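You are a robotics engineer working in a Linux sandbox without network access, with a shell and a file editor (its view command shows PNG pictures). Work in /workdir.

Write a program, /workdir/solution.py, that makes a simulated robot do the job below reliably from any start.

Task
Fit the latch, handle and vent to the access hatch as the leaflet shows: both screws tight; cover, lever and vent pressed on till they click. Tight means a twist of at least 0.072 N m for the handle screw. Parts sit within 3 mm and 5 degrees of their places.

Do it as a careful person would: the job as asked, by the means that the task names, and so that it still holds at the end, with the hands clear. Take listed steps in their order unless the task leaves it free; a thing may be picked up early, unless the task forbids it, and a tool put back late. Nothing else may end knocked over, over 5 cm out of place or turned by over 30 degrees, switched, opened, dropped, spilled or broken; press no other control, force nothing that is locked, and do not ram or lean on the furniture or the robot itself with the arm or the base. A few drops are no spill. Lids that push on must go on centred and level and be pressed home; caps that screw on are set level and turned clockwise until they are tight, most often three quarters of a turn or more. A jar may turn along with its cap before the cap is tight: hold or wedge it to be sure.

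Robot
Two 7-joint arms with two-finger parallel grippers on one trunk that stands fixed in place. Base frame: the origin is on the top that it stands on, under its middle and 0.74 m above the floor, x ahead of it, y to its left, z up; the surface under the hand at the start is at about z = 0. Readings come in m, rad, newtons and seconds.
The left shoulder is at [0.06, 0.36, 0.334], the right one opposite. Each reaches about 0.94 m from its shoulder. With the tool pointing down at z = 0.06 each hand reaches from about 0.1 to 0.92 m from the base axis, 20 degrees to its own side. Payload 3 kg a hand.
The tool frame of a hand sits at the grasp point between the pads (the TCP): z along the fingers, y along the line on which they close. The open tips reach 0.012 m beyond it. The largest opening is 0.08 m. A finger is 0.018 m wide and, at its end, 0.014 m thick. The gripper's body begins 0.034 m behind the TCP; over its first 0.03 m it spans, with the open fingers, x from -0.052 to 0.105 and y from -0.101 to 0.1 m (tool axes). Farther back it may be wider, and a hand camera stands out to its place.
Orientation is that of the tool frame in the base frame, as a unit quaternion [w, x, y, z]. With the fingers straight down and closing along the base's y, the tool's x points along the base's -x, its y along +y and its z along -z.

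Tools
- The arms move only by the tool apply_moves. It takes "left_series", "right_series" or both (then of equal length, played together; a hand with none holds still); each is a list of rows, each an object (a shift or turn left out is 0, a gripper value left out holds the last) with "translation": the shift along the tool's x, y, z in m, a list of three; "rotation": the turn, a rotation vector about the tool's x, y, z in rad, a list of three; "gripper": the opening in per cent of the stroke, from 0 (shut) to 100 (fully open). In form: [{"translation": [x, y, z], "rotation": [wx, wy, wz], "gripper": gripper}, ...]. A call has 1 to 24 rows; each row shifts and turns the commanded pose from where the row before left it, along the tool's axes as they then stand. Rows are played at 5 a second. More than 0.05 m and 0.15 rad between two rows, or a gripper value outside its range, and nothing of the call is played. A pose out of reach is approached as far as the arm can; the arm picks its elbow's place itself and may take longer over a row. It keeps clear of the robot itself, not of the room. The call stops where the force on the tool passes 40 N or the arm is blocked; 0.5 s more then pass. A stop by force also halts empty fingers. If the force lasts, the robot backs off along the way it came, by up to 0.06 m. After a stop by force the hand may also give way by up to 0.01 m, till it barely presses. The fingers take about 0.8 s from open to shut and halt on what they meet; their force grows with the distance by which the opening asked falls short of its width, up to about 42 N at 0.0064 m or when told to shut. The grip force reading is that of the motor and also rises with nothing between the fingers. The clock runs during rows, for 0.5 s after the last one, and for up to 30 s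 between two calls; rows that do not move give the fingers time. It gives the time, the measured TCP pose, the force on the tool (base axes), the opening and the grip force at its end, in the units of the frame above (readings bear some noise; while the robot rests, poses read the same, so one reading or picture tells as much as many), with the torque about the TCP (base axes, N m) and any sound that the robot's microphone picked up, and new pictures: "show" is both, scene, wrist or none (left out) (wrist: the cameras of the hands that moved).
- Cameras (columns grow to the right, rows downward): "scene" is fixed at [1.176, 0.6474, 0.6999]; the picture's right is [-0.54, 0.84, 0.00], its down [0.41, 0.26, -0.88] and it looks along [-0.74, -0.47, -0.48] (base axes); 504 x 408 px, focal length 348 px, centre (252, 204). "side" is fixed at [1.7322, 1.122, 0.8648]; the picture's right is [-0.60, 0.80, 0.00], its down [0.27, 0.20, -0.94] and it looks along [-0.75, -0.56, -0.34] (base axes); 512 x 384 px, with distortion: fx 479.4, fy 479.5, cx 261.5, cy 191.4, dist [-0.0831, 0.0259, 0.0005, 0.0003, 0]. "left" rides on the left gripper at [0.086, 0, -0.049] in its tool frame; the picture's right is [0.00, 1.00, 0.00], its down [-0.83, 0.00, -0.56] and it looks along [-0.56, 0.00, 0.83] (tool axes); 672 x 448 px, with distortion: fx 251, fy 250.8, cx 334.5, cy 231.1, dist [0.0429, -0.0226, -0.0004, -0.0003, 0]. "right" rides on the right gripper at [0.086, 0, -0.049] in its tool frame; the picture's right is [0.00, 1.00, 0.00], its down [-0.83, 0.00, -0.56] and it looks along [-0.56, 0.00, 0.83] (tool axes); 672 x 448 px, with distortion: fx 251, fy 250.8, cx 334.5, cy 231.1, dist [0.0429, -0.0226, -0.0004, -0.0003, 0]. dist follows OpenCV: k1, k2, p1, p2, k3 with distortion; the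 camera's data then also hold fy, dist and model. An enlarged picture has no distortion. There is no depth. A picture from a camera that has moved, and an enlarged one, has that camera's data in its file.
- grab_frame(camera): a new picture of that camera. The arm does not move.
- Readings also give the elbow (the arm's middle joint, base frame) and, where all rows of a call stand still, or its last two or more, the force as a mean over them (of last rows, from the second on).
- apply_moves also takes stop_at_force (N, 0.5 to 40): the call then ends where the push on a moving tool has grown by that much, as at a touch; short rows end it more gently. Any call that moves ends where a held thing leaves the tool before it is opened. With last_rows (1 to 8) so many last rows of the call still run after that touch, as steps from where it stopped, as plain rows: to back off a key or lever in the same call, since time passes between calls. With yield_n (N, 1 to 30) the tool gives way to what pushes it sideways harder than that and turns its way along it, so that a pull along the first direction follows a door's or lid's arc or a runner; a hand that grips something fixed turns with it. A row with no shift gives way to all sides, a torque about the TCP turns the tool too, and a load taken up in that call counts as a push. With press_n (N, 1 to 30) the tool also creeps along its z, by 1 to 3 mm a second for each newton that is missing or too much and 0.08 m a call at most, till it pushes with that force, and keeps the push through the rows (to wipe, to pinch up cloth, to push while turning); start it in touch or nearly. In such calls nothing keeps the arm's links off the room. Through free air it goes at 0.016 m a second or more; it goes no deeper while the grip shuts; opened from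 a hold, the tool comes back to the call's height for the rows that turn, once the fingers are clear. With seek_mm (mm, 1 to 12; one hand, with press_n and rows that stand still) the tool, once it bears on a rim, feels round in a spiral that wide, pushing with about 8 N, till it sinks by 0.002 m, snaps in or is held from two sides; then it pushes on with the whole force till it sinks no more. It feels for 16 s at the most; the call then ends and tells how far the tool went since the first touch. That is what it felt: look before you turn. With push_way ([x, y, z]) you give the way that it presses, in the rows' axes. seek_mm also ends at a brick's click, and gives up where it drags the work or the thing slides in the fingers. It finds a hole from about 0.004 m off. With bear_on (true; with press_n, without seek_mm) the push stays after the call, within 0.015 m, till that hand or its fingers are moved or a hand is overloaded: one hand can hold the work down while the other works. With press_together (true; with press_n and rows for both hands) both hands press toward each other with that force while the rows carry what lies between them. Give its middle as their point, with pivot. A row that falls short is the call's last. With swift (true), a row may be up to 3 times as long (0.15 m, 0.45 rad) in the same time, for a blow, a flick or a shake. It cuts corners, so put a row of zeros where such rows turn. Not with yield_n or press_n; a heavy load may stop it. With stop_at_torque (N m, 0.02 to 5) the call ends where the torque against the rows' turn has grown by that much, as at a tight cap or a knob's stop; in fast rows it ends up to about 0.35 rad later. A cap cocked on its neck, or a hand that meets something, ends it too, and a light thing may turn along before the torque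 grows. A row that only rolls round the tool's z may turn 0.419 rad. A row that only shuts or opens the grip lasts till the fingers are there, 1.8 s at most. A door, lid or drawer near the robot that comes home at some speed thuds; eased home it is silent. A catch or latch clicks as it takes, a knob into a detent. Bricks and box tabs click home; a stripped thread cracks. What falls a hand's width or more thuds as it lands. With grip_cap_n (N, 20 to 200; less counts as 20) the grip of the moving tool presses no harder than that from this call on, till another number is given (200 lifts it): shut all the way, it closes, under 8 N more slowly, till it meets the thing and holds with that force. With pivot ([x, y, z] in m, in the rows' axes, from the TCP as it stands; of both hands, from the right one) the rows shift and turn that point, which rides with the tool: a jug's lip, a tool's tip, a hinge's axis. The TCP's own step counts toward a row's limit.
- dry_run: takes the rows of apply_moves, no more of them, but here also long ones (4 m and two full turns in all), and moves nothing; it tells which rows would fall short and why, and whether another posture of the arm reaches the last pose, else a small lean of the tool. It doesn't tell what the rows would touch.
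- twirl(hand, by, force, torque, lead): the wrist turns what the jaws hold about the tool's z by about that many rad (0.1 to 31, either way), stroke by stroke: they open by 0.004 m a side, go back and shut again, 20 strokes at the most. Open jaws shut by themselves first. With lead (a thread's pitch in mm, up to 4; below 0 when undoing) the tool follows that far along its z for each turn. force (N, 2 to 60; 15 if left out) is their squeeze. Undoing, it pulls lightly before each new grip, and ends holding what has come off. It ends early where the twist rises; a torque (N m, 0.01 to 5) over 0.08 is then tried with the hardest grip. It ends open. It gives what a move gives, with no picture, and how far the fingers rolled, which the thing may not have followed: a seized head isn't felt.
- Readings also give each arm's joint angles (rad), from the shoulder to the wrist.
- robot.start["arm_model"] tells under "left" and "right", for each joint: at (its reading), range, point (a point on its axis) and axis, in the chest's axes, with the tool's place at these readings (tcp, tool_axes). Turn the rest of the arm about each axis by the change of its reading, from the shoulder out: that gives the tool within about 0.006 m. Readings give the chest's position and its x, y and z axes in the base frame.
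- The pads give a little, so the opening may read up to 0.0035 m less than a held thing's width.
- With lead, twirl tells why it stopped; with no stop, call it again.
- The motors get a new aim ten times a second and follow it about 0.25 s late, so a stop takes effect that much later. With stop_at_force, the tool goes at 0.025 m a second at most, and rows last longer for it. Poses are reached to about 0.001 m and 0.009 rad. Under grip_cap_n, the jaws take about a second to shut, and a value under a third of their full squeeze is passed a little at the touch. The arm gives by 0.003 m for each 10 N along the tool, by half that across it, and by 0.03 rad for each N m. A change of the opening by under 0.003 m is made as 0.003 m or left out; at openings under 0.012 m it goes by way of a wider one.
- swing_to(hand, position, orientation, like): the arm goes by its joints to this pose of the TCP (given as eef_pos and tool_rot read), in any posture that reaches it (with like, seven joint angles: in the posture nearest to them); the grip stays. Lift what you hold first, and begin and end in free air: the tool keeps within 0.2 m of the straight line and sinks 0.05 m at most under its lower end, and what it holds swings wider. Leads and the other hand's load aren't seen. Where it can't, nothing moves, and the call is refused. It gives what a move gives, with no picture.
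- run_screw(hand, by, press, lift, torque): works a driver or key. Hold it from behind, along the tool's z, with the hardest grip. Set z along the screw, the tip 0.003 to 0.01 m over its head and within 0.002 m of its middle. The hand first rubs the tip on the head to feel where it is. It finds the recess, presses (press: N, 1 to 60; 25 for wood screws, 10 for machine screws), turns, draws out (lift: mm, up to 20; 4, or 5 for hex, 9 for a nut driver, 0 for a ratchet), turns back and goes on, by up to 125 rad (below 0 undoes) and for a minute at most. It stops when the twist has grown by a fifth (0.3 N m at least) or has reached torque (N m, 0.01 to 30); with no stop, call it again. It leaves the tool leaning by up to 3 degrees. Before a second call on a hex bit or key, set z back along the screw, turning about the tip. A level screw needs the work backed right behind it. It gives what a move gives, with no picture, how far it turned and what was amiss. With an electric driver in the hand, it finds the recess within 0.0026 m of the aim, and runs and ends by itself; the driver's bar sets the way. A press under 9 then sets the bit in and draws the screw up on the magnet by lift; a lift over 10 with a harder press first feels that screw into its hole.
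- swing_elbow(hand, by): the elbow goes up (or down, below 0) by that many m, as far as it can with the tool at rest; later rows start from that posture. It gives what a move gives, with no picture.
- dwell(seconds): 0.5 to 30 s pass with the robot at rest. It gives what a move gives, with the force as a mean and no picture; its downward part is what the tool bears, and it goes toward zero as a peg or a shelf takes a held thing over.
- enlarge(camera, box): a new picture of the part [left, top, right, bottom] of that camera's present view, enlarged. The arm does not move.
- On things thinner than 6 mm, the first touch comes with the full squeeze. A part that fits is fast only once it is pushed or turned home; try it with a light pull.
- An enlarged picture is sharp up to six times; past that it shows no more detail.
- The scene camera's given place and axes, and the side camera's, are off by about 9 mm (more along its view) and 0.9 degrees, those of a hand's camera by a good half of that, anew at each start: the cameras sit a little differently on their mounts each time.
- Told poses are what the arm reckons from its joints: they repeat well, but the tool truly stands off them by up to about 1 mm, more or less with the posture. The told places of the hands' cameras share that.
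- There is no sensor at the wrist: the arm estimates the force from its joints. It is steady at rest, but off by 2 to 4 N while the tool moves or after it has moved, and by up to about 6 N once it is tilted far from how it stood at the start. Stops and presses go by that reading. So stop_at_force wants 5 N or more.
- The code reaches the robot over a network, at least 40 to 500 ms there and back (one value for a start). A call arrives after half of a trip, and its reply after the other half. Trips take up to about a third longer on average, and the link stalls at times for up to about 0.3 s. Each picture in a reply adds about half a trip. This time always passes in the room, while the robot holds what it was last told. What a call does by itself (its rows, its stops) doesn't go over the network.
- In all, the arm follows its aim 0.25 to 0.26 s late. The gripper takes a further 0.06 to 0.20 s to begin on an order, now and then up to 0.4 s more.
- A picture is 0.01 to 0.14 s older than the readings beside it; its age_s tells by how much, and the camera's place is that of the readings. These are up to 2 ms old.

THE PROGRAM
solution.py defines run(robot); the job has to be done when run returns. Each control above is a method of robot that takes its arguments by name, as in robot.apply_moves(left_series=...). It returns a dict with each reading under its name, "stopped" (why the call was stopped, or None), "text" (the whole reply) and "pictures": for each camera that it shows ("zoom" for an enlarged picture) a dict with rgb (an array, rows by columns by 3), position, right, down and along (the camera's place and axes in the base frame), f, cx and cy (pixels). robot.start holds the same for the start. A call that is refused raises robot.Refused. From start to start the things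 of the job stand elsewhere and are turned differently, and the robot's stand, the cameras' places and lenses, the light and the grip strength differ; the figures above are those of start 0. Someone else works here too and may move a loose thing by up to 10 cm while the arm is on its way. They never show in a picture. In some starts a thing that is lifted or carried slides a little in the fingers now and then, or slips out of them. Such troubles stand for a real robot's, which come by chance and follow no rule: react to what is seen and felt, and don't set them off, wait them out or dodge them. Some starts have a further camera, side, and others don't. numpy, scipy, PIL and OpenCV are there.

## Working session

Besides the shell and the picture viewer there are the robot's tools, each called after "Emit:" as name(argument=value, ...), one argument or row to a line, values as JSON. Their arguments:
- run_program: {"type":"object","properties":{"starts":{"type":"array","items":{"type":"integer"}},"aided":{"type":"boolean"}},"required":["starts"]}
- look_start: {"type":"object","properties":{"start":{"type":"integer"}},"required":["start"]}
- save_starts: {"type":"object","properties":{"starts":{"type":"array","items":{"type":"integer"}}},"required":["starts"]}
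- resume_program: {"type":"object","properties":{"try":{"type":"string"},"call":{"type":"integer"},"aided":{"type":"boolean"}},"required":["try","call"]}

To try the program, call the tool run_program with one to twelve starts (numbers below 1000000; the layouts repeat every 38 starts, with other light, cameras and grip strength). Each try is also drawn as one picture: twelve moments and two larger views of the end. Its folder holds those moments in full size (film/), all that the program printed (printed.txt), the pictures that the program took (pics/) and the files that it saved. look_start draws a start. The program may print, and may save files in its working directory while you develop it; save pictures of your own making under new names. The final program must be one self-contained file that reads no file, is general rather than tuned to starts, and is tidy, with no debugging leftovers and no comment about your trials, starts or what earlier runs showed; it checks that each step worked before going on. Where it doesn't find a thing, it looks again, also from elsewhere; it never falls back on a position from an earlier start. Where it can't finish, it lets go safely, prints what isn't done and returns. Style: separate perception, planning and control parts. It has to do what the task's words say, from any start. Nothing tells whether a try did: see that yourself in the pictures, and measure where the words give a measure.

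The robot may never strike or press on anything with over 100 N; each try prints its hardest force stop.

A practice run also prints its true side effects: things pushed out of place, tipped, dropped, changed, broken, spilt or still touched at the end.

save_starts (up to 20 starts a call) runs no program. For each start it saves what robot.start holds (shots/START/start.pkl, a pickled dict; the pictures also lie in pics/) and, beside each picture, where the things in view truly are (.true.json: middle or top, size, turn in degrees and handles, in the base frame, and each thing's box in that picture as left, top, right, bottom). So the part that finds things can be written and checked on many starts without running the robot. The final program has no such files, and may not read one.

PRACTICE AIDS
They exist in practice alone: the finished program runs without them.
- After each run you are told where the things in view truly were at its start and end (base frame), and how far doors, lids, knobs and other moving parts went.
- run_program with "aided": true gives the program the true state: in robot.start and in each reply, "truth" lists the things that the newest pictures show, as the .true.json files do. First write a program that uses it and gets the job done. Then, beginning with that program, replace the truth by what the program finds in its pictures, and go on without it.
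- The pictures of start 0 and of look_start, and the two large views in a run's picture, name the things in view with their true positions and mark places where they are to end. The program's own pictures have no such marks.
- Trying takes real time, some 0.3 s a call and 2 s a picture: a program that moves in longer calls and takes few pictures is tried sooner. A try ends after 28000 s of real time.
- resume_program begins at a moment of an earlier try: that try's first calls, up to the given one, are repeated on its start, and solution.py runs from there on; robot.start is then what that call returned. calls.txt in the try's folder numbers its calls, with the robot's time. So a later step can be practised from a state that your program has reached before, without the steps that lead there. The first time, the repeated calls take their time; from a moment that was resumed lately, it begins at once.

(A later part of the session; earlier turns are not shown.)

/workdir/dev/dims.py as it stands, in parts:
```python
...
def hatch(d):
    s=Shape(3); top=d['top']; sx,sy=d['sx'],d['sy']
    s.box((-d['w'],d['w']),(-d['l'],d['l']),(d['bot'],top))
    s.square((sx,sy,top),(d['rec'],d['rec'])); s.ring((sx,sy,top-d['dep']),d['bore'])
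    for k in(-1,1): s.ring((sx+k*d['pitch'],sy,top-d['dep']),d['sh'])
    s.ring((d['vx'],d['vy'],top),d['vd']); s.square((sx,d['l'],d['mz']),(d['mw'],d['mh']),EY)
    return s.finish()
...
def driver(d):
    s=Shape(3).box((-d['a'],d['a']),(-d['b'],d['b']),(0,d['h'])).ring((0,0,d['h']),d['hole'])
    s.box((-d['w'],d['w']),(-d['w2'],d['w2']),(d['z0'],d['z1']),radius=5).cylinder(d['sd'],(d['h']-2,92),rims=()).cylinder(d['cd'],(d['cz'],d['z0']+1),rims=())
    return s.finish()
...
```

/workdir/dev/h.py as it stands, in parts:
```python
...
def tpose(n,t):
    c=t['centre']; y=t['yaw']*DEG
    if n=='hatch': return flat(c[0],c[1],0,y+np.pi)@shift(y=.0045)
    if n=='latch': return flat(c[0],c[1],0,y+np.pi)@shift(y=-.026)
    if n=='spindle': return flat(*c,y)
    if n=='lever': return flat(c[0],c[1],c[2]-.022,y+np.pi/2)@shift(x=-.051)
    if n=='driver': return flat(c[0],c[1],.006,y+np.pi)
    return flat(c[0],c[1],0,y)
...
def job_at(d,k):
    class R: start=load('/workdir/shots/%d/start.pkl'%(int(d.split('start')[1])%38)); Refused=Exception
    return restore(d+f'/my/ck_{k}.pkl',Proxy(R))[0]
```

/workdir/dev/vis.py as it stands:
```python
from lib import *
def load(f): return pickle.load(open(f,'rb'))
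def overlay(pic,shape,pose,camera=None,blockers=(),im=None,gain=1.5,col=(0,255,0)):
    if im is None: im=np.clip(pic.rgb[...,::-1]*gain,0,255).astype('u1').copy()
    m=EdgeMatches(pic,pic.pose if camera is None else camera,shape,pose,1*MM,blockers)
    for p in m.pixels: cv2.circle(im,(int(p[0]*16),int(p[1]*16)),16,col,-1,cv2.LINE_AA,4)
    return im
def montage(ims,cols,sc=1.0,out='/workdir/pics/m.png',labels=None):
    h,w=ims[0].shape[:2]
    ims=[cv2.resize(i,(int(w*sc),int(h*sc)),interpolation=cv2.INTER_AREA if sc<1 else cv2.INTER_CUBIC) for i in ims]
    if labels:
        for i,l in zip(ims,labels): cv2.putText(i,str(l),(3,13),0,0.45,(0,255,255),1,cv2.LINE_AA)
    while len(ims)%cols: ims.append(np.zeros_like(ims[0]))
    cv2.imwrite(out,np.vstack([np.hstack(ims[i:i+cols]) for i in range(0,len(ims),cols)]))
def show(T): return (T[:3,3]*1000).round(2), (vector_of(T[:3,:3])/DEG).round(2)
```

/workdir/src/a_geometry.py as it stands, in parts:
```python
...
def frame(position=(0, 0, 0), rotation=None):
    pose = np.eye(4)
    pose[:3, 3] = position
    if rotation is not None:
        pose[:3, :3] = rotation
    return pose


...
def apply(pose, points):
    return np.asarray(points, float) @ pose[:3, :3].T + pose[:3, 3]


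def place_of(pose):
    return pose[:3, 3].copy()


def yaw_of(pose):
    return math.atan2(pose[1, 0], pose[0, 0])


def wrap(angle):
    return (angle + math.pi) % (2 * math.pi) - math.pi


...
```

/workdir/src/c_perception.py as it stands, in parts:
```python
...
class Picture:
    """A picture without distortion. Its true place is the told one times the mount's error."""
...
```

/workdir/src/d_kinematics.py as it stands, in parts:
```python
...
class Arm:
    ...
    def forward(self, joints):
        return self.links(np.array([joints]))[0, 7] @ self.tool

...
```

```bash
cd /workdir; cat src/f_choices.py src/f_moves.py
```

```text
# ======================================================================================
# Planning: views and grasps
# ======================================================================================

def downward(yaw, pitch=0.0):
    """The tool pointing down with its camera facing along yaw; pitch turns the camera downward."""
    return rotations(EZ, yaw) @ rotations(EY, pitch) @ np.diag([-1.0, 1.0, -1.0])


def cheapest(space, now, options, count=1, limit=12):
    """Of options (cost, poses), so many of the best that the arm can reach, as (cost, poses, posture)."""
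    found = []
    for cost, poses in sorted(options, key=lambda option: option[0]):
        if len(found) >= limit or len(found) >= count and cost >= found[count - 1][0]:
            break
        posture, strain = space.best_posture(now, *poses)
        if posture is not None:
            found = sorted([*found, (cost + strain, poses, posture)], key=lambda option: option[0])
    return found[:count]


def plan_views(hand, points, distance, slant, earlier=(), azimuth=None, without=()):
    """Tool poses that show the points well, and from another side than earlier eyes did."""
    space, solids, middle = hand.space(), hand.world.solids(without), points.mean(0)
    offset = place_of(hand.told_mount)
    options = []
    for around, lean, scale in itertools.product(np.arange(16) * math.pi / 8, (0, -14 * DEG, 14 * DEG), (1, 1.4, 1.9)):
        way = bearing(around, slant + lean)
        eye = middle + way * distance * scale
        cost = 5 * hidden(points, eye, solids).mean() + abs(lean) + 1.5 * (scale - 1)
        cost += sum(4 * max(0.0, 0.8 - angle_between(way, other - middle)) for other in earlier)
        cost += 0 if azimuth is None else 2 * abs(wrap(around - azimuth))
        rotation = downward(around + math.pi, max(0.0, 26 * DEG - slant - lean) + min(0.0, 45 * DEG - slant - lean))
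        pose = frame(eye - rotation @ offset, rotation)
        options.append((cost + 0.2 * difference(pose, hand.pose)[1], [pose]))
    free = space.gaps([poses[0] for _, poses in options]) > Space.FREE + 5 * MM
    return cheapest(space, hand.joints, itertools.compress(options, free), 4)


def plan_rest(hand):
    """A pose high over the arm's own foot, out of the other arm's way."""
    side = np.sign(hand.arm.shoulder[1])
    return frame(hand.arm.shoulder + (0.27, 0.14 * side, 0.17), downward(0.5 * side))


class Grasps:
    """Ways to hold a part: tool poses in its frame, the points pinched, the widths there and costs."""

    TIP = 12 * MM

    def __init__(self, rows):
        self.poses, self.points, self.widths, self.costs = (np.array(column) for column in zip(*rows))

    @classmethod
    def in_use(cls, hand):
        return cls([(inverse(hand.load[1]), np.zeros(3), hand.opening + 1 * MM, 0.0)])


@functools.lru_cache(maxsize=None)
def grasps_of(kind):
    """All the ways to hold a kind of part in which only the pads touch it."""
    rows, own = [], Solids(kind.shape.solids)
    for rank, (point, axis, width, past) in enumerate(kind.pinches):
        spots = [(0, depth) for depth in np.linspace(3 * MM, Grasps.TIP - past, 7 if past < 9 * MM else 1)]
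        spots += [(side * 4.5 * MM, depth * MM) for side in (-1, 1) for depth in (5, 8.4) if 0 < past < 9 * MM]
        poses, costs = [], []
        for sign, angle, (across, depth) in itertools.product((1, -1), np.arange(48) * 7.5 * DEG, spots):
            rotation = rotations(axis, angle) @ axes_from(np.cross(axis, EY if axis[0] == 1 else EX), sign * axis)
            shallow = (depth - 3 * MM) / max(Grasps.TIP - past - 3 * MM, 1 * MM)
            poses.append(frame(point - rotation @ (across, 0, depth), rotation))
            costs.append(0.15 * rank + 0.8 * shallow ** 2 + 40 * abs(across))
        gaps = own.gaps(hand_solids(round(width / MM + 3)), poses)
        clear = (gaps[:, 4:].min(1) > 1 * MM) & (gaps[:, :4].min(1) > 0.8 * MM)
        rows += [(poses[i], point, width, costs[i]) for i in np.nonzero(clear)[0]]
    return Grasps(rows)


Reach = collections.namedtuple("Reach", "cost grasp held opening tool out over is_nudged")


class Access:
    """The ways in which a hand can get at a part that is at some pose, to take it or to leave it there.

    Empty, the hand comes from "out" or goes there; with the part it passes through "over".
    The part travels the given way for its last stretch. With a nudge, a turn about the vertical
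    and a shift toward one finger, the hand stands off by so much and the closing fingers move the part.
    """

    def __init__(self, hand, kind, pose, play, without=(), way=-0.03 * EZ, grasps=None, wanted=True, nudge=(0, 0)):
        self.hand, self.kind, self.pose, self.way, self.without = hand, kind, pose, way, without
        self.grasps = grasps = grasps or grasps_of(kind)
        self.part, self.solved, self.is_nudged = Solids(kind.shape.placed(pose)), {}, any(nudge)
        copies = pose @ np.array(kind.symmetries)
        upward = np.einsum("ci,gij->gcj", copies[:, 2, :3], grasps.poses[:, :3, :3])
        lean, roll = np.arccos(-upward[..., 2].clip(-1, 1)), np.arcsin(np.abs(upward[..., 1]).clip(0, 1))
        possible = (lean < 62 * DEG) & (roll < (8 if kind.is_round else 40) * DEG) & np.reshape(wanted, (-1, 1))
        self.grasp, self.copy = np.nonzero(possible)
        self.costs = 0.6 * (lean[possible] / (30 * DEG)) ** 2 + 2 * roll[possible]
        self.tools = copies[self.copy] @ grasps.poses[self.grasp]
        room = play + 2 * abs(nudge[1]) + min(2 * kind.radius, 0.06) * math.sin(abs(nudge[0]))
        self.openings = np.minimum(grasps.widths[self.grasp] + room, hand.FULL_OPENING)
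        if self.is_nudged:
            points = np.einsum("nij,nj->ni", copies[self.copy, :3, :3], grasps.points[self.grasp]) + copies[self.copy, :3, 3]
            self.tools[:, :3, 3] -= points
            self.tools = turn(EZ, nudge[0]) @ self.tools
            self.tools[:, :3, 3] += points + unit(self.tools[:, :3, 1] * (1, 1, 0)) * nudge[1]
        self.obstacles = hand.world.obstacles(hand.side, without)
        for opening in set(self.openings):
            these = np.nonzero(self.openings == opening)[0]
            self.costs[these] += self.tightness(opening, self.tools[these])
        self.priors = np.full(len(grasps.costs), np.inf)
        np.minimum.at(self.priors, self.grasp, self.costs)
        self.usable = self.priors < np.inf

    def tightness(self, opening, tools):
        fingers = hand_solids(round(opening / MM))
        gaps = self.obstacles.gaps(fingers, tools, 8 * MM, 0.0) - Space.BODY_MARGIN
        tips, body = gaps[:, :4].min(1), gaps[:, 4:].min(1)
        free = (tips > 0.5 * MM) & (body > 0)
        if self.is_nudged and free.any():
            free[free] = self.part.gaps(fingers, tools[free], 2 * MM).min(1) > 1.5 * MM
        return np.where(free, 0.4 * np.maximum(1 - tips / (2 * MM), 0) + 0.5 * np.maximum(1 - body / (6 * MM), 0), np.inf)

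    def way_out(self, space, tool):
        """The poses by which the empty hand gets clear: straight up, or first back along the fingers."""
        for back in (0, 0.025, 0.045, 0.08):
            turning = tool @ shift(z=-back)
            poses = [blend(tool, turning, share) for share in np.linspace(0, 1, 7)[1:-1]]
            poses += [moved(turning, EZ * height) for height in np.arange(0, 0.25, 0.01)]
            gaps = np.minimum(space.hand_gaps(poses), self.part.gaps(space.hand, poses).min(1))
            free = np.nonzero(np.minimum(gaps, space.hand.lowest(poses) - Space.CLUTTER)[8:] > Space.FREE + 4 * MM)[0]
            if len(free) and gaps[:8 + free[0]].min() > 0:
                return [turning, poses[8 + free[0]]] if back else [poses[8 + free[0]]]
        return None

    def way_over(self, space, tool):
        """The poses by which the hand gets clear with the part. It may brush what the part lay against."""
        start = moved(tool, -self.way)
        upright = self.way[2] < 0
        for back in (0, 0.025, 0.045, 0.08) if upright else (0,):
            lifted = tool if back else start
            turning = moved(lifted, EZ * 3 * MM) @ shift(z=-back) if back else start
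            over = space.lifted(turning)
            if over is not None:
                poses = [blend(a, b, share) for a, b in ((tool, turning), (turning, over)) for share in np.arange(1, 9) / 8]
                brushing = self.obstacles.gaps(space.carried, [tool, *poses]).min(1)
                if space.hand_gaps(poses).min() > -0.5 * MM and brushing.min() > min(brushing[0], 0) - 2 * MM:
                    return [turning, over]
        return None

    def reach(self, row):
        hand, index, tool = self.hand, self.grasp[row], self.tools[row]
        empty = Space(hand.world, hand.arm, self.openings[row], None, self.without)
        held = inverse(self.kind.symmetries[self.copy[row]] @ self.grasps.poses[index])
        loaded = Space(hand.world, hand.arm, self.grasps.widths[index], (self.kind, held), self.without)
        if self.is_nudged:
            before, after = (self.obstacles.gaps(loaded.carried, [pose]).min() for pose in (self.pose @ inverse(held), tool))
            if after < min(before, 0) - 1.5 * MM:
                return None
        if not len(empty.postures(tool)[0]):
            return None
        out = self.way_out(empty, tool)
        over = out and self.way_over(loaded, tool)
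        if not over:
            return None
        cost = self.costs[row] + empty.best_posture(hand.joints, *out[::-1], tool, *over)[1]
        return Reach(cost, index, held, self.openings[row], tool, out, over, self.is_nudged) if cost < np.inf else None

    def solve(self, index):
        """The best reach with one of the grasps, or None."""
        if index not in self.solved:
            rows, best = np.nonzero((self.grasp == index) & (self.costs < np.inf))[0], None
            priors = self.costs[rows] + [0.3 * difference(self.tools[row], self.hand.pose)[1] for row in rows]
            for prior, row in sorted(zip(priors, rows)):
                if best is not None and prior >= best.cost:
                    break
                reach = self.reach(row)
                best = reach if best is None or reach and reach.cost < best.cost else best
            self.solved[index] = best
        return self.solved[index]


class Choice:
    """Accesses to several places as one. Each comes with the cost of choosing it."""

    def __init__(self, options):
        self.options, self.grasps = options, options[0][1].grasps
        self.priors = np.min([cost + access.priors for cost, access in options], 0)
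        self.usable = self.priors < np.inf

    def solve(self, index):
        reaches = [reach._replace(cost=reach.cost + cost) for cost, access in self.options
                   if access.usable[index] and (reach := access.solve(index))]
        return min(reaches, key=lambda reach: reach.cost, default=None)


def best_transfer(*accesses, patience=40):
    """The cost and the reaches of the best grasp that serves at all the places, or None."""
    grasps = accesses[0].grasps
    priors = grasps.costs + sum(access.priors for access in accesses)
    best, found = None, 0
    for _ in range(patience):
        index = np.argmin(priors)
        if priors[index] == np.inf or best is not None and (priors[index] > best[0] - 0.5 or found > 5):
            break
        reaches = list(itertools.takewhile(bool, (access.solve(index) for access in accesses)))
        alike = np.einsum("gij,ij->g", grasps.poses[:, :3, :3], grasps.poses[index, :3, :3]) > 2.9
        priors[alike] += 0.05 if len(reaches) == len(accesses) else 0.7
        priors[index] = np.inf
        if len(reaches) == len(accesses):
            found += 1
            cost = grasps.costs[index] + sum(reach.cost for reach in reaches)
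            best = (cost, *reaches) if best is None or cost < best[0] else best
    return best


# ======================================================================================
# Planning: getting a part from where it lies to its seat
# ======================================================================================

# How far above its place a part may be let go where the fingertips would touch first.
RAISES = (0, 1 * MM, 2.5 * MM)


def nudges(kind):
    """The nudges that the part will follow, the smallest first."""
    most = {SCREW: 45, LEVER: 15}.get(kind, 0 if kind.is_round else 30)
    shifts = [0] if kind is SPINDLE else [0, -12 * MM, 12 * MM, -24 * MM, 24 * MM]
    pairs = itertools.product(np.arange(-most, most + 1, 15) * DEG, shifts)
    return sorted(pairs, key=lambda nudge: abs(nudge[0]) + 25 * abs(nudge[1]))


def sources(hand, part, without=()):
    """The accesses to a loose part that leave room for the hand, the plainest first."""
    for nudge in nudges(part.kind):
        for play in (8 * MM,) if any(nudge) else (8 * MM, 4 * MM):
            access = Access(hand, part.kind, part.pose, play, [part, *without], nudge=nudge)
            if access.usable.any():
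                yield access


def release_pose(world, part):
    return world.hatch.pose @ moved(part.seat.home, part.seat.short)


def seated_like(world, part, pose):
    """The pose of the part at its seat that is most like the given one."""
    return min((world.hatch.pose @ part.seat.home @ copy for copy in part.kind.symmetries),
               key=lambda home: difference(home, pose)[1])


def misfit(world, part, pose):
    """How far a part at that pose is beside its way into the seat, how far short of home, and by what angle."""
    home, way = seated_like(world, part, pose), world.hatch.pose[:3, :3] @ unit(part.seat.way)
    offset = apply(pose, part.kind.middle) - apply(home, part.kind.middle)
    angle = angle_between(pose[:3, 2], home[:3, 2]) if part.kind.is_round else difference(pose, home)[1]
    return np.linalg.norm(np.cross(offset, way)), -offset @ way, angle


def is_near_seat(world, part):
    aside, out, angle = misfit(world, part, part.pose)
    return aside < 6 * MM and -6 * MM < out < 0.04 and angle < 20 * DEG


def is_on_spindle(world, pose):
    return np.linalg.norm((place_of(pose) - place_of(world.hatch.pose @ SPINDLE_AXIS))[:2]) < 8 * MM and pose[2, 2] > 0.9


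def has_shifted(kind, before, after, tolerance):
    return np.linalg.norm(apply(before, kind.corners) - apply(after, kind.corners), axis=1).max() > tolerance


def anchor_of(world, part):
    """The thing that shows best where the part's seat is."""
    kind = {SCREW: PLATE, COVER: PLATE, LEVER: COVER}.get(part.kind)
    return next((other for other in world.parts if other.kind is kind), world.hatch)


def shows_enough(hand, kind, grasps):
    """With which grasps the hand's camera can tell where a part is. A screw must point past its own head."""
    if kind is not SCREW:
        return True
    cosines = unit(grasps.poses[:, :3] @ hand.told_mount[:, 3])[:, 2]
    return (cosines < math.cos(13 * DEG)) & (cosines > math.cos(65 * DEG)) & (grasps.widths < 15 * MM)


def holds_neck(poses):
    """Whether tools at these poses in the lever's frame hold it so near its axis that they can press it on."""
    return np.hypot(poses[..., 0, 3], poses[..., 1, 3]) < 9 * MM


def seat_accesses(hand, part, without=(), grasps=None, raised=0.0):
    """The accesses to a part's seat, with their costs. The lever can also wait there for a better grip."""
    grasps, world = grasps or grasps_of(part.kind), hand.world
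    pose, way = moved(release_pose(world, part), EZ * raised), world.hatch.pose[:3, :3] @ part.seat.way
    options = [(0, 0, shows_enough(hand, part.kind, grasps))]
    if part.kind is LEVER:
        waiting = [(4, 0, ~holds_neck(grasps.poses))] + [(7, yaw, True) for yaw in (90, 180, 270)]
        is_waiting = part.pose is not None and is_on_spindle(world, part.pose)
        options = [(0, 0, holds_neck(grasps.poses))] + [(cost + 10 * is_waiting, *rest) for cost, *rest in waiting]
    return [(cost, Access(hand, part.kind, pose @ turn(EZ, yaw * DEG), 5 * MM, [part, *without], way, grasps, wanted))
            for cost, yaw, wanted in options]


def plan_delivery(hand, part):
    """The reach by which the part that the hand holds gets to its seat."""
    for raised in RAISES:
        transfer = best_transfer(Choice(seat_accesses(hand, part, (), Grasps.in_use(hand), raised)))
        if transfer:
            return transfer[1]
    return None


def plan_leaving(hand, part, pose, way=-0.03 * EZ):
    """The cost and the reach by which the part that the hand holds gets to a pose."""
    for raised in RAISES:
        transfer = best_transfer(Access(hand, part.kind, moved(pose, EZ * raised), 5 * MM, [part], way, Grasps.in_use(hand)))
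        if transfer:
            return transfer[0] + 400 * raised, transfer[1]
    return None


def stopovers(world, part):
    """Poses in which the part can wait on the hatch's top, clear of its holes and of what is on it."""
    kind, others = part.kind, Solids(world.solids([part, world.hatch]))
    own = Solids(kind.shape.solids)
    spots = ((-40, -42), (45, 50), (-62, -48), (65, 52)) if kind.radius < 0.05 else ((-25, -45), (30, 45), (0, 0))
    for (x, y), up, step in itertools.product(spots, kind.ups, range(1 if kind in (VENT, CASSETTE) else 12)):
        yaw = 150 * DEG * step
        pose = world.hatch.pose @ kind.lying(up, x * MM, y * MM, yaw, HATCH_TOP + 0.5 * MM)
        corners = apply(inverse(world.hatch.pose) @ pose, kind.corners)[:, :2]
        if np.all(np.abs(corners) < (0.135, 0.105)) and others.gaps(own, [pose]).min() > 8 * MM:
            yield pose


def parking_places(world, part, keep_out):
    """Poses on the bench, with room around them and away from the solids that are to be kept clear."""
    kind = part.kind
    grid = apply(world.bench, [(x, y, 0) for x in np.arange(-0.08, 0.55, 0.015) for y in np.arange(-0.06, 0.25, 0.015)])
    low = Solids(world.solids([part]) + keep_out).distances(grid + 10 * MM * EZ).min(1) - kind.radius
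    high = Solids(world.solids([part]) + keep_out).distances(grid + 70 * MM * EZ).min(1) - kind.radius
    room = np.min([low, 0.6 * high, 0.02 - 1.5 * (world.overhang(grid) + kind.radius)], 0)
    up = max(kind.ups, key=lambda up: up @ (part.pose[2, :3] if part.pose is not None else EZ))
    for rank in range(5):
        best = np.argmax(room)
        if room[best] > 3 * MM:
            for step in range(1 if kind in (VENT, CASSETTE) else 8):
                yield rank, kind.lying(up, *grid[best, :2], yaw_of(world.bench) + 135 * DEG * step, 0.5 * MM)
        room[np.linalg.norm(grid - grid[best], axis=1) < 0.04] = -1


def rank_stopovers(hand, part, seat):
    """The stopovers with the cost of getting on from there.

    Those from which the part can go straight to its seat come first, then those that lie most like them.
    """
    onward = [Access(hand, part.kind, pose, 8 * MM, [part], wanted=seat.usable) for pose in stopovers(hand.world, part)]
    good = []
    for access in sorted(onward, key=lambda access: np.min(seat.grasps.costs + access.priors + seat.priors))[:16]:
        transfer = best_transfer(access, seat, patience=8)
        good += [(transfer[0], access.pose)] if transfer else []
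    ups = [pose[2, :3] for _, pose in good] or [EZ]
    rest = [(20 + 10 * min(angle_between(access.pose[2, :3], up) for up in ups), access.pose) for access in onward]
    return sorted(good + rest, key=lambda place: round(place[0], 1))


def plan_putting(hand, part, places, source=None):
    """The reaches at the source (if the part is not held yet) and at the best of the places (cost, pose)."""
    best, found = (np.inf,), 0
    for cost, pose in places:
        if cost + 1 > best[0] or found >= 4:
            break
        if source is None:
            transfer = plan_leaving(hand, part, pose)
        else:
            transfer = best_transfer(source, Access(hand, part.kind, pose, 5 * MM, [part], wanted=source.usable),
                                     patience=8)
        if transfer:
            best, found = min(best, (cost + transfer[0], *transfer[1:]), key=lambda option: option[0]), found + 1
    return best[1:]


def plan_fetch(hand, part, places, seat=None):
    """The reach by which to take a part so that it can go to its seat, or else to one of places()."""
    for source in itertools.islice(sources(hand, part), 6):
        direct = seat and best_transfer(source, seat)
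        if direct:
            return direct[1]
        reaches = best_transfer(source) and plan_putting(hand, part, places(), source)
        if reaches:
            return reaches[0]
    return None


def some_reaches(accesses, count=40):
    """Reaches with the hand turned in many different ways."""
    found = []
    for access in itertools.islice(accesses, 8):
        costs = access.costs + access.grasps.costs[access.grasp]
        while costs.min() < np.inf and len(found) < count:
            row = np.argmin(costs)
            found += filter(None, [access.reach(row)])
            costs[np.einsum("nij,ij->n", access.tools[:, :3, :3], access.tools[row, :3, :3]) > 2.97] = np.inf
    return found


def swept_by(reach, kind):
    """The solids of hand and part along a reach."""
    hand = hand_shape(reach.opening)
    return ([solid for pose in (reach.tool, *reach.out) for solid in hand.placed(pose)]
            + [solid for pose in (reach.tool, *reach.over) for solid in kind.shape.placed(pose @ reach.held)])


def blockers_of(solids, things):
    """The things that are in the way of the solids."""
    return [thing for thing in things
            if Solids(solids).gaps(Solids(thing.kind.shape.solids), [thing.pose]).min() < 2.5 * MM]


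# ======================================================================================
# Planning: moving the hatch
# ======================================================================================

def hatch_solids(world):
    """The hatch with all that is in or on it, in its own frame."""
    riders = [solid for part in world.riders() for solid in part.kind.shape.placed(inverse(world.hatch.pose) @ part.pose)]
    return HATCH.shape.solids + riders


def leaves_seats_free(world, hatches):
    """For which of the hatch's poses the hand has room at all the seats that are still empty."""
    room, free = Solids(SURROUNDINGS.placed(world.bench) + world.solids([world.hatch, *world.parts])), True
    for part in (part for part in world.parts if not part.fitted and part.kind in (LATCH, COVER, VENT)):
        if part.kind is LATCH:
            tools = [frame((-0.062, 0.17, 0.035), downward(yaw)) for yaw in (90 * DEG, -90 * DEG)]
        else:
            tools = [frame((*part.seat.home[:2, 3], 0.065), downward(yaw * DEG)) for yaw in (0, 90, 180, 270)]
        gaps = [room.gaps(hand_solids(30 if part.kind is LATCH else 70), hatches @ tool, 0.02, 0.0).min(1) for tool in tools]
        free &= np.sum(np.array(gaps) > 8 * MM, 0) >= (2 if part.kind is COVER else 1)
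    return free


def hatch_path(start, goal):
    distance, angle = difference(start, goal)
    count = max(2, math.ceil(distance / 0.02 + angle / (10 * DEG)))
    return np.array([blend(start, goal, share) for share in np.linspace(0, 1, count + 1)])


def plan_drag(hand, path, without=()):
    """How the hand can drag the hatch furthest along the path: its poses, the wall's width and the posture."""
    world, best = hand.world, None
    for (point, yaw, width), flip in itertools.product(HATCH_WALLS, (0, math.pi)):
        space = Space(world, hand.arm, width + 8 * MM, None, [world.hatch, *world.riders(), *without])
        grasp = frame(point, downward(yaw + flip))
        tools = path @ grasp
        lift = EZ * 45 * MM
        riders = hatch_solids(world)[len(HATCH.shape.solids):]
        if riders and Solids(riders).gaps(space.hand, [grasp]).min() < 3 * MM:
            continue
        free = np.minimum(space.hand_gaps(tools), space.hand_gaps([moved(tool, lift) for tool in tools])) > 5 * MM
        count = len(tools) if free.all() else int(np.argmin(free))
        while count > 1:
            posture, cost = space.best_posture(hand.joints, moved(tools[0], lift), *tools[:count],
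                                               moved(tools[count - 1], lift))
            if posture is not None:
                best = min(best or (np.inf,), (cost - 10 * count, tools[:count], width, posture), key=lambda o: o[0])
                break
            count -= 1 + count // 5
    return best and best[1:]


def plan_hatch_move(hand, wishes=()):
    """A path for the hatch to where its seats are free and it keeps out of one of the wishes (lists of solids).

    Also gives the loose parts that have to go first, and the solids that they have to stay away from.
    """
    world, start = hand.world, hand.world.hatch.pose
    own, movable = Solids(hatch_solids(world)), [world.hatch, *world.parts]
    fixed = Solids(SURROUNDINGS.placed(world.bench)[1:] + world.solids(movable))
    steps = np.arange(-9, 10) * 15 * MM
    moves = np.array(list(itertools.product(steps, steps, np.arange(-11, 12) * 15 * DEG)))
    goals = np.array([flat(*(start[:3, 3] + (x, y, 0)), yaw_of(start) + yaw) for x, y, yaw in moves])
    costs = np.hypot(moves[:, 0], moves[:, 1]) + 0.1 * np.abs(moves[:, 2])
    corners = apply(inverse(world.bench), np.einsum("nij,cj->nci", goals[:, :3, :3], HATCH.corners[:8]) + goals[:, None, :3, 3])
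    keep = np.nonzero(np.all(corners[..., :2] < world.BENCH_TOP[1], (1, 2)) & (costs > 0))[0]
    keep = keep[fixed.gaps(Solids(HATCH.shape.solids[:1]), goals[keep], 0.01).min(1) > 4 * MM]
    keep = keep[leaves_seats_free(world, goals[keep])]
    if wishes:
        keep = keep[np.any([Solids(wish).gaps(own, goals[keep], 0.01, 0.0).min(1) > 8 * MM for wish in wishes], 0)]
    loose, options = [part for part in world.loose() if part not in world.riders()], []
    for index in keep[np.argsort(costs[keep])][:300]:
        path = hatch_path(start, goals[index])
        gaps = fixed.gaps(own, path, 0.01).min(1)
        if gaps.min() > min(gaps[0] - 1 * MM, 3 * MM):
            in_the_way = []
            for part in loose:
                gaps = Solids(part.kind.shape.placed(part.pose)).gaps(own, path, 0.01).min(1)
                in_the_way += [part] * bool(gaps.min() < min(gaps[0] - 1 * MM, 6 * MM))
            options.append((costs[index] + 0.07 * len(in_the_way), path, in_the_way))
    for _, path, in_the_way in sorted(options, key=lambda option: option[0])[:40]:
        done = 1
        while done < len(path) and (drag := plan_drag(hand, path[done - 1:], in_the_way)):
            done += len(drag[0]) - 1
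        if done == len(path):
            yield path, in_the_way, [solid for pose in path for solid in HATCH.shape.placed(pose)[:1]]
```

```bash
cd /workdir; grep -n "def calibrate" -A32 src/c_search.py; cat dev/h.py; cat dev/t25.py
```

```text
221:def calibrate(far, near, mount, hatch, blockers):
222-    """Sets the mount that the pictures share so that all of them agree on the hatch. Gives the last fit."""
223-    best, random = (None, None), np.random.default_rng(1)
224-    for attempt in range(8):
225-        mount[:] = mount if attempt == 0 else twisted(np.eye(4), random.normal(0, MOUNT_SPREAD * (attempt > 1)))
226-        pose = hatch
227-        for pictures, reach in ((far, 25), (far, 10), (far + near, 6), (far + near, 2)):
228-            fit = Fit(pictures, HATCH.shape, pose, spread(5, 5, 0, 0, 0, 2), reach * MM, blockers,
229-                      mount_spread=MOUNT_SPREAD)
230-            mount[:], pose = mount @ fit.mount_change, fit.pose
231-        if best[0] is None or fit.score > best[0].score:
232-            best = fit, mount.copy()
233-        if fit.score > 0.82:
234-            break
235-    mount[:] = best[1]
236-    return best[0]
237-
238-
239-def best_fit(pictures, shape, poses, pose_spread, reach, blockers, restarts=0, pivot=None, worth="merit"):
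240-    """The best fit from any of the poses, tried again so many times from near the first or the best one."""
241-    def fit_from(pose, reach, start=0):
242-        points = apply(pose, shape.corners())
243-        showing = [picture for picture in pictures if picture.shows(picture.project(points)[0]).mean() > 0.25]
244-        return Fit(showing or pictures, shape, pose, pose_spread, reach, blockers, pivot, start=start)
245-
246-    worth, random = operator.attrgetter(worth), np.random.default_rng(1)
247-    best = max((fit_from(pose, reach) for pose in poses), key=worth)
248-    for attempt in range(restarts):
249-        aside = random.normal(0, 0.6 * pose_spread) * (attempt > 1)
250-        if attempt % 2:
251-            best = max(best, fit_from(poses[0], reach / 2, aside), key=worth)
252-        else:
253-            best = max(best, fit_from(best.first_pose, reach / (1 + attempt % 4), best.state[:6] + aside), key=worth)
# dev harness: counting proxy, checkpoints, truth conversion
from vis import *
class Proxy:
    def __init__(s,robot,n0=0,verbose=False):
        s._r=robot; s.start=robot.start; s.Refused=robot.Refused; s.n=n0; s.truth={}; s.verbose=verbose; s.last=robot.start; s.note(robot.start)
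    def note(s,r):
        for t in r.get('truth') or []:
            k=t['name']
            if k=='handle screw': continue
            s.truth[k]=t
        sc=[t for t in r.get('truth') or [] if t['name']=='handle screw']
        if sc: s.truth['screws']=sc
    def __getattr__(s,name):
        if name.startswith('_'): raise AttributeError(name)
        f=getattr(s._r,name)
        def call(**k):
            try: r=f(**k)
            except s.Refused as e:
                h=k.get('hand','left'); print('REFUSED',name,{a:np.round(b,3).tolist() if not isinstance(b,str) and a[-6:]!='series' else '' for a,b in k.items()},'from',s.last.get(h+'_joint angles'),s.last.get(h+'_eef_pos'),e); raise
            s.n+=1; s.note(r)
            with open('log.pkl','ab') as o: pickle.dump((s.n,name,k,{a:b for a,b in r.items() if a!='pictures'}),o)
            if 't' in r: s.last=r
            if s.verbose and name not in('enlarge',): print('   #',s.n,name,r.get('t'),r.get('stopped') or '',extra(r))
            return r
        return call
import re
def extra(r):
    L=[l for l in r['text'].split('\n') if not re.match(r'(t:|left_|right_|left joints|right joints|chest|head|truth|stopped)',l.strip()) and l.strip()]
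    return ' | '.join(L)[:400]
NAMES=dict(hatch='access hatch',latch='tubular latch',spindle='square spindle',cassette='spring cassette',plate='inner rose plate',cover='rose cover',lever='lever handle',vent='round vent',driver='electric cross screwdriver')
def tpose(n,t):
    c=t['centre']; y=t['yaw']*DEG
    if n=='hatch': return flat(c[0],c[1],0,y+np.pi)@shift(y=.0045)
    if n=='latch': return flat(c[0],c[1],0,y+np.pi)@shift(y=-.026)
    if n=='spindle': return flat(*c,y)
    if n=='lever': return flat(c[0],c[1],c[2]-.022,y+np.pi/2)@shift(x=-.051)
    if n=='driver': return flat(c[0],c[1],.006,y+np.pi)
    return flat(c[0],c[1],0,y)
def tline(t): return f"{t['name']}: {[round(x*1000) for x in t['centre']]} yaw {t['yaw']} tilt {t['tilt']} z {t['foot_top_z']}" if 'centre' in t and 'yaw' in t else str(t)[:200]
def keep(tag,pic):
    os.makedirs('my',exist_ok=True); pickle.dump(pic,open(f'my/{tag}.pkl','wb'))
    cv2.imwrite(f'my/{tag}.png',np.clip(pic.rgb[...,::-1]*1.4,0,255).astype('u1'))
def checkpoint(tag,robot,state):
    os.makedirs('my',exist_ok=True)
    class P(pickle.Pickler):
        def persistent_id(s,o):
            if o is robot: return 'robot'
            if isinstance(o,Kind): return 'K'+o.name
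            if isinstance(o,Seat): return 'S%d'%[x is o for x in SEATS].index(True)
    P(open(f'my/ck_{tag}.pkl','wb')).dump((robot.n,robot.truth,state)); print(' ck',tag,'call',robot.n)
def restore(path,robot):
    import lib
    class U(pickle.Unpickler):
        def persistent_load(s,p): return robot if p=='robot' else SEATS[int(p[1:])] if p[0]=='S' else getattr(lib,p[1:].upper())
    n,tr,state=U(open(path,'rb')).load(); robot.n=n; robot.truth.update(tr); return state
import json,glob
def zooms(d,m=None):
    out=[]
    for f in sorted(glob.glob(d+'/pics/*_zoom.json')):
        p=Picture(dict(json.load(open(f)),rgb=cv2.imread(f[:-4]+'png')[...,::-1]),m); p.name=os.path.basename(f)[:3]; out.append(p)
    return out
def job_at(d,k):
    class R: start=load('/workdir/shots/%d/start.pkl'%(int(d.split('start')[1])%38)); Refused=Exception
    return restore(d+f'/my/ck_{k}.pkl',Proxy(R))[0]
from data import *
# kinematic rehearsal of the whole job
def bx(w,p): return (apply(inverse(w.bench),p)*1000).round()[:2].astype(int).tolist()
lean=lambda r:'%.0f'%(np.arccos(min(1,-r.tool[2,2]))/DEG)
class Sim:
    def __init__(s,n): s.w,s.L,s.T=full_world(n); s.log=[]; s.w.is_surveyed=True
    def fix(s):
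        for p in s.w.parts[4:6]: p.pose=resting_like(s.w,SCREW,p.pose)[0]
    def take(s,part,r):
        s.L.load=(part.kind,r.held); s.L.opening=part.kind and grasps_of(part.kind).widths[r.grasp]-.001; part.pose=None
    def leave(s,part,r): part.pose=r.tool@r.held; s.L.load=None; s.L.opening=.08
    def park(s,part,keep_out,depth):
        places=list(parking_places(s.w,part,keep_out)); r=plan_fetch(s.L,part,lambda:places)
        if not r: s.log.append(f'[no park {part.name} {len(places)}]'); return False
        s.take(part,r); r=plan_putting(s.L,part,places)[0]; s.leave(part,r); s.log.append(f'park {part.name} {bx(s.w,part.middle)}'); return True
    def move_hatch(s,wishes):
        for path,way,keep in itertools.islice(plan_hatch_move(s.L,wishes),6):
            if all(s.park(p,keep,1) for p in way):
                d=inverse(s.w.bench)@path[-1]; d0=inverse(s.w.bench)@path[0]; s.log.append(f'HATCH {((d-d0)[:2,3]*1000).round()} {wrap(yaw_of(d)-yaw_of(d0))/DEG:.0f}'); s.w.move_hatch(path[-1]); return True
        s.log.append('[no hatch move]'); return False
    def make_way(s,part,seat):
        w=s.w; s.log.append('way:'+part.name); loose=[p for p in w.loose() if p is not part]
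        if not best_transfer(seat): accesses,things=[seat_accesses(s.L,part,loose)[0][1]],loose
        else: accesses,things=sources(s.L,part,[w.hatch,*w.riders(),*loose]),[w.hatch,*loose]
        sw=[swept_by(r,part.kind) for r in some_reaches(accesses)]; bl=[blockers_of(x,things) for x in sw]
        for x,b in sorted(zip(sw,bl),key=lambda o:len(o[1])+2*(w.hatch in o[1]))[:3]:
            if w.hatch in b and len(b)==1: return s.move_hatch([x for x,b in zip(sw,bl) if b==[w.hatch]])
            if b and all(s.park(p,x,1) for p in b if p is not w.hatch): return True
        s.log.append(f'[no way {len(sw)}]'); return False
    def run(s):
        w,L=s.w,s.L
        for part in w.parts:
            for attempt in range(7):
                if not leaves_seats_free(w,w.hatch.pose[None]).all() and not s.move_hatch([]): return False
                seat=Choice(seat_accesses(L,part)); places=functools.cache(lambda:rank_stopovers(L,part,seat)); r=best_transfer(seat) and plan_fetch(L,part,places,seat)
                if not r:
                    if not s.make_way(part,seat): s.log.append('FAIL '+part.name); return False
                    continue
                s.take(part,r); r2=plan_delivery(L,part); r2=r2 and (0,r2)
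                if r2 and (difference(r2[1].tool@r2[1].held,seated_like(w,part,r2[1].tool@r2[1].held))[1]>.7 or part.kind is LEVER and not holds_neck(inverse(r2[1].held))):
                    s.leave(part,r2[1]); s.log.append(f'<{lean(r)}/{lean(r2[1])}>'); continue
                if r2:
                    s.leave(part,r2[1]); part.pose=w.hatch.pose@part.seat.home; part.fitted=True
                    if part.kind in(SCREW,LEVER) or int(lean(r))>20: s.log.append(f'{part.name[:3]}:{lean(r)}/{lean(r2[1])}')
                    if part.kind is SCREW: part.pose=release_pose(w,part)
                    if part.name=='second screw':
                        for p in w.parts[4:6]: p.pose=w.hatch.pose@p.seat.home
                        d=w.driver; tr=best_transfer(Access(L,DRIVER,d.pose,20*MM,[d],-0.08*EZ,wanted=grasps_of(DRIVER).poses[:,2,2]<-0.999))
                        if not tr: s.log.append('FAIL driver')
                    if part.kind in Job.PRESSED:
                        hh,op=Job.PRESSED[part.kind]; top=part.pose@shift(z=hh+.012); sp=L.space(op,[part]); T=[frame(place_of(top),downward(yaw_of(top)+y)) for y in np.arange(12)*30*DEG]
                        o=cheapest(sp,L.joints,[(0,[moved(t,EZ*.05),t]) for t,g in zip(T,sp.hand_gaps([moved(t,EZ*.003) for t in T])) if g>.5*MM],3)
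                        if len(o)<3: s.log.append(f'PRESS {part.name} {len(o)}')
                    break
                r2=plan_putting(L,part,places())
                if not r2: s.log.append('FAIL stop '+part.name); return False
                s.leave(part,r2[0]); s.log.append(f'({part.name[:3]}:{lean(r)}/{lean(r2[0])})')
            else: s.log.append('FAIL loop '+part.name); return False
for n in [int(a) for a in sys.argv[1:]]:
    t0=time.time(); S=Sim(n); S.fix(); S.run(); print(n,*S.log,'%.0fs'%(time.time()-t0),flush=True)
```

```bash
cd /workdir/dev; cat > t46.py <<'E'
from h import *
for n in range(0,38):
    s=load('/workdir/shots/%d/start.pkl'%n); o=[]
    for side in('left','right'):
        w,x,y,z=s[side+'_tool_rot']; T=frame(s[side+'_eef_pos'],Rotation.from_quat([x,y,z,w]).as_matrix())
        p=Picture(s['pictures'][side]); off=place_of(p.told)-apply(T,(0.086,0,-0.049))
        a=Arm(s,side); fk=a.forward(np.array(s[side+'_joint angles']))
        o.append(f"{np.round(off*1000,2)} fk {np.round((place_of(fk)-place_of(T))*1000,1)}")
    print(n,*o, np.round(s['chest position'],4))
E
python3 t46.py; cat ../runs/029_start84/printed.txt | tail -40
```

```text
0 [-0.3 -0.3  0.1] fk [-0.2 -0.3  0.1] [ 0.8  -1.2   0.63] fk [-0.3  0.3 -0.5] [-0.      0.0001  0.334 ]
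1 [-0.3 -0.1  0. ] fk [-0.   0.1  0.2] [ 0.9  -1.17 -1.87] fk [ 0.6 -0.5  0.4] [-0.      0.0001  0.334 ]
2 [ 0.2  -0.17 -0.07] fk [ 0.1 -0.7  0. ] [0.  1.1 0.7] fk [ 0.5 -0.5  0.7] [-0.     -0.0001  0.3341]
3 [ 0.1  -0.07 -0.03] fk [-0.3 -0.6  0.1] [0.8  0.63 0.8 ] fk [-0.7  0.5  0.6] [-0.0002  0.      0.3339]
4 [-0.2   0.5   0.17] fk [-0.4  0.3 -0.6] [ 0.2 -2.1  1.3] fk [-0.5  0.8  0.1] [-0.0001  0.0001  0.334 ]
5 [ 1.    0.33 -1.6 ] fk [ 0.3 -0.5 -0.5] [-1.2   1.73  1.2 ] fk [ 0.2 -0.4  0. ] [0.0001 0.0001 0.3339]
6 [-0.1  -0.23 -0.07] fk [ 0.6  0.7 -0. ] [ 2.   -0.47  0.77] fk [-0.2  0.1 -0.3] [-0.    -0.     0.334]
7 [ 0.3 -0.2  0.2] fk [ 0.1  0.  -0.3] [0.2 1.9 0.8] fk [-0.   0.2 -0.2] [0.     0.0001 0.3339]
8 [-0.3 -0.4 -0.1] fk [0.8 0.2 0.4] [1.8  0.   0.67] fk [-0.1  0.2 -0.4] [ 0.     -0.0002  0.3339]
9 [ 0.3  -0.07  0.07] fk [-0.1 -0.1 -0.9] [ 2.7 -0.8 -2. ] fk [-0.2  0.5 -0.8] [-0.      0.0001  0.3339]
10 [-0.4  -0.17 -0.2 ] fk [-0.3 -0.8 -0.9] [ 0.3 -1.5  0.8] fk [ 0.1 -0.7 -0.4] [-0.     -0.0001  0.3339]
11 [ 0.6  0.1 -0.9] fk [-0.2 -0.4 -0.4] [ 0.5 -1.2  0.7] fk [-0.5  0.2 -0.1] [-0.     -0.0001  0.3339]
12 [-0.1   0.03  0.  ] fk [0.1 0.3 0.4] [-0.3  -1.83  1.  ] fk [-0.2  0.3 -0.1] [-0.0001 -0.      0.334 ]
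13 [-0.1   0.13 -0.13] fk [-0.1  0.4 -0.6] [ 2.3  0.3 -0.7] fk [-0.5  1.3 -0.6] [0.     0.0001 0.334 ]
14 [-0.3  0.   0.1] fk [-0.4  0.4 -0.3] [-1.7 -0.8  1. ] fk [-0.1 -0.6 -0.1] [ 0.     -0.      0.3339]
15 [-0.   0.3 -0.2] fk [-0.3  0.2 -0. ] [-0.6   1.03  0.97] fk [-0.1 -0.5 -0.4] [-0.0001  0.0001  0.334 ]
16 [-0.2  0.   0.2] fk [0.2 0.2 1.1] [-1.4  -1.23  0.83] fk [-0.2  0.  -0.2] [-0.      0.0001  0.3341]
17 [-0.1  0.3  0.2] fk [-0.   0.2  0.2] [-1.2   0.67  0.5 ] fk [0.3 0.2 0.2] [0.     0.     0.3338]
18 [-0.  -0.1 -0.1] fk [-0.   0.1 -0.1] [1.7 0.5 0.9] fk [ 0.3 -0.1  0.2] [-0.     0.     0.334]
19 [-0.2  -0.18  0.27] fk [ 0.3 -0.2  0.5] [-0.7  1.7  1.2] fk [0.3 0.1 0. ] [-0.      0.0001  0.334 ]
20 [ 0.4 -0.3 -0.1] fk [-0.3  0.5 -0.7] [0.1 2.  1.2] fk [-0.5  0.2  0. ] [ 0.0001 -0.      0.3339]
21 [-0.2  0.   0. ] fk [-0.   0.  -0.1] [-0.3  -1.27  0.5 ] fk [ 0.6 -0.5 -0.3] [ 0.0001 -0.      0.3341]
22 [ 0.3  -0.37 -0.1 ] fk [ 0.2 -0.7 -0.5] [0.6  0.9  0.67] fk [0.4 0.1 0.2] [-0.     -0.0001  0.3338]
23 [-0.3 -0.4 -0.1] fk [ 0.3  0.4 -0.1] [1.6  0.03 0.73] fk [-0.2  0.6  0.5] [0.     0.     0.3339]
24 [-0.2  0.3  0.1] fk [0.1 0.2 0.4] [-0.9  -0.2   0.93] fk [-0.1  0.7  0.1] [0.0001 0.0001 0.3342]
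25 [-0.2   0.3  -0.03] fk [-0.3  0.4 -0.7] [-0.5 -1.7  0.7] fk [-0.8  0.3 -0.5] [ 0.0001 -0.0001  0.3338]
26 [ 0.4  -0.3   0.07] fk [ 0.1 -0.5  0.7] [1.2 0.8 0.8] fk [ 0.1 -0.6 -0.8] [ 0.0002 -0.0002  0.3341]
27 [0.  0.1 0.2] fk [ 0.2  0.  -0.6] [-1.4 -1.   1.1] fk [-0.3 -0.2 -0.6] [-0.      0.0001  0.3339]
28 [ 0.2  -0.13  0.2 ] fk [-0.2 -0.3 -0.5] [ 0.9  -1.07  0.7 ] fk [-0.1 -0.7  0.1] [-0.0001 -0.0002  0.3341]
29 [0.1 0.4 0.1] fk [-0.4 -0.4 -0.7] [-1.9  0.2  0.6] fk [-0.2 -0.4 -0.9] [-0.     -0.      0.3337]
30 [ 0.1  -0.12  0.17] fk [-0.2 -0.1  0.1] [-0.2   1.3   0.67] fk [ 0.6 -0.5 -0.2] [-0.0001 -0.      0.3342]
31 [-0.4  0.2  0. ] fk [-0.5  0.2 -0.1] [-0.21 -1.95  0.94] fk [-0.6  1.   0.4] [-0.0003  0.0001  0.3339]
32 [-0.1  0.  -0.2] fk [ 0.  -0.2 -0.5] [ 0.9  -0.97  0.4 ] fk [ 0.5 -0.6  0.7] [ 0.     -0.0001  0.334 ]
33 [ 0.3  0.1 -0.2] fk [0.1 0.2 0.5] [0.8 1.5 0.9] fk [-0.6  0.4  0.6] [0.    0.    0.334]
34 [0.2 0.3 0. ] fk [-0.1 -0.5 -0.5] [-1.6  0.5  0.4] fk [-0.2 -0.2 -0.3] [ 0.     -0.0002  0.3341]
35 [0.1 0.6 0. ] fk [-0.2  0.3 -0.3] [-1.4  0.4  0.7] fk [-0.1 -0.6  0. ] [-0.     -0.0001  0.3341]
36 [ 0.1 -0.3  0.1] fk [ 0.2 -0.2  0.5] [1.6  1.13 0.9 ] fk [-0.   0.2 -0.2] [-0.      0.0002  0.334 ]
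37 [0.3  0.13 0.07] fk [0.1 0.6 0.2] [-0.5   1.9   0.57] fk [-0.3  0.6 -0.2] [-0.    -0.     0.334]
T fit the latch: the hatch is not where it was.
T fit the latch: the hatch is not where it was.
T fit the rose plate: the fingers missed the rose plate.
T fit the first screw: the first screw has slid in the fingers.
T fit the first screw: the first screw is 1.6 mm beside its seat, 12.0 mm out of it and 
T fit the first screw: the fingers met something on their way to the first screw.
T fit the first screw: the rose plate is not where it was.
T fit the first screw: the screw slipped out of the fingers.
T fit the first screw: the rose plate is not where it was.
T fit the first screw: the rose plate is not where it was.
GAVE UP fit the first screw
END real 1173 calls 685 t 1016.0
```

```bash
cd /workdir/dev; ls ../runs/029_start84 | head -20; cat > t47.py <<'E'
from h import *
import glob
for d in ['../runs/029_start84','../runs/029_start90','../runs/029_start93']:
    n=int(d.split('start')[1])%38
    job=job_at(d,1); w=job.world
    f=glob.glob('/workdir/shots/%d/pics/*scene.true.json'%n)[0]
    tr=json.load(open(f)); tr=tr if isinstance(tr,list) else tr.get('things',tr)
    for t in tr:
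        if t['name']=='access hatch': T=tpose('hatch',t); print(d,'hatch d',np.round((place_of(w.hatch.pose)-place_of(T))*1000,2), round(wrap(yaw_of(w.hatch.pose)-yaw_of(T))/DEG,2), t['centre'])
        if t['name'].startswith('electric'): T=tpose('driver',t); print(d,'driver d',np.round((place_of(w.driver.pose)-place_of(T))*1000,2))
    print(show(job.hand.mount), job.hand.side, job.hand.told_mount[:3,3])
E
python3 t47.py
```

```text
calls.txt
film
film.png
log.pkl
log.txt
my
pics
printed.txt
solution.py
../runs/029_start84 hatch d [-0.09 -1.52  0.  ] 0.42 [0.523, -0.445, 0.029]
../runs/029_start84 driver d [ 0.23 -2.91  0.  ]Traceback (most recent call last):
  File "/workdir/dev/t47.py", line 10, in <module>
    if t['name'].startswith('electric'): T=tpose('driver',t); print(d,'driver d',np.round((place_of(w.driver.pose)-place_of(T))*1000,2))
                                           ~~~~~^^^^^^^^^^^^
  File "/workdir/dev/h.py", line 32, in tpose
    c=t['centre']; y=t['yaw']*DEG
                     ~^^^^^^^
KeyError: 'yaw'
```

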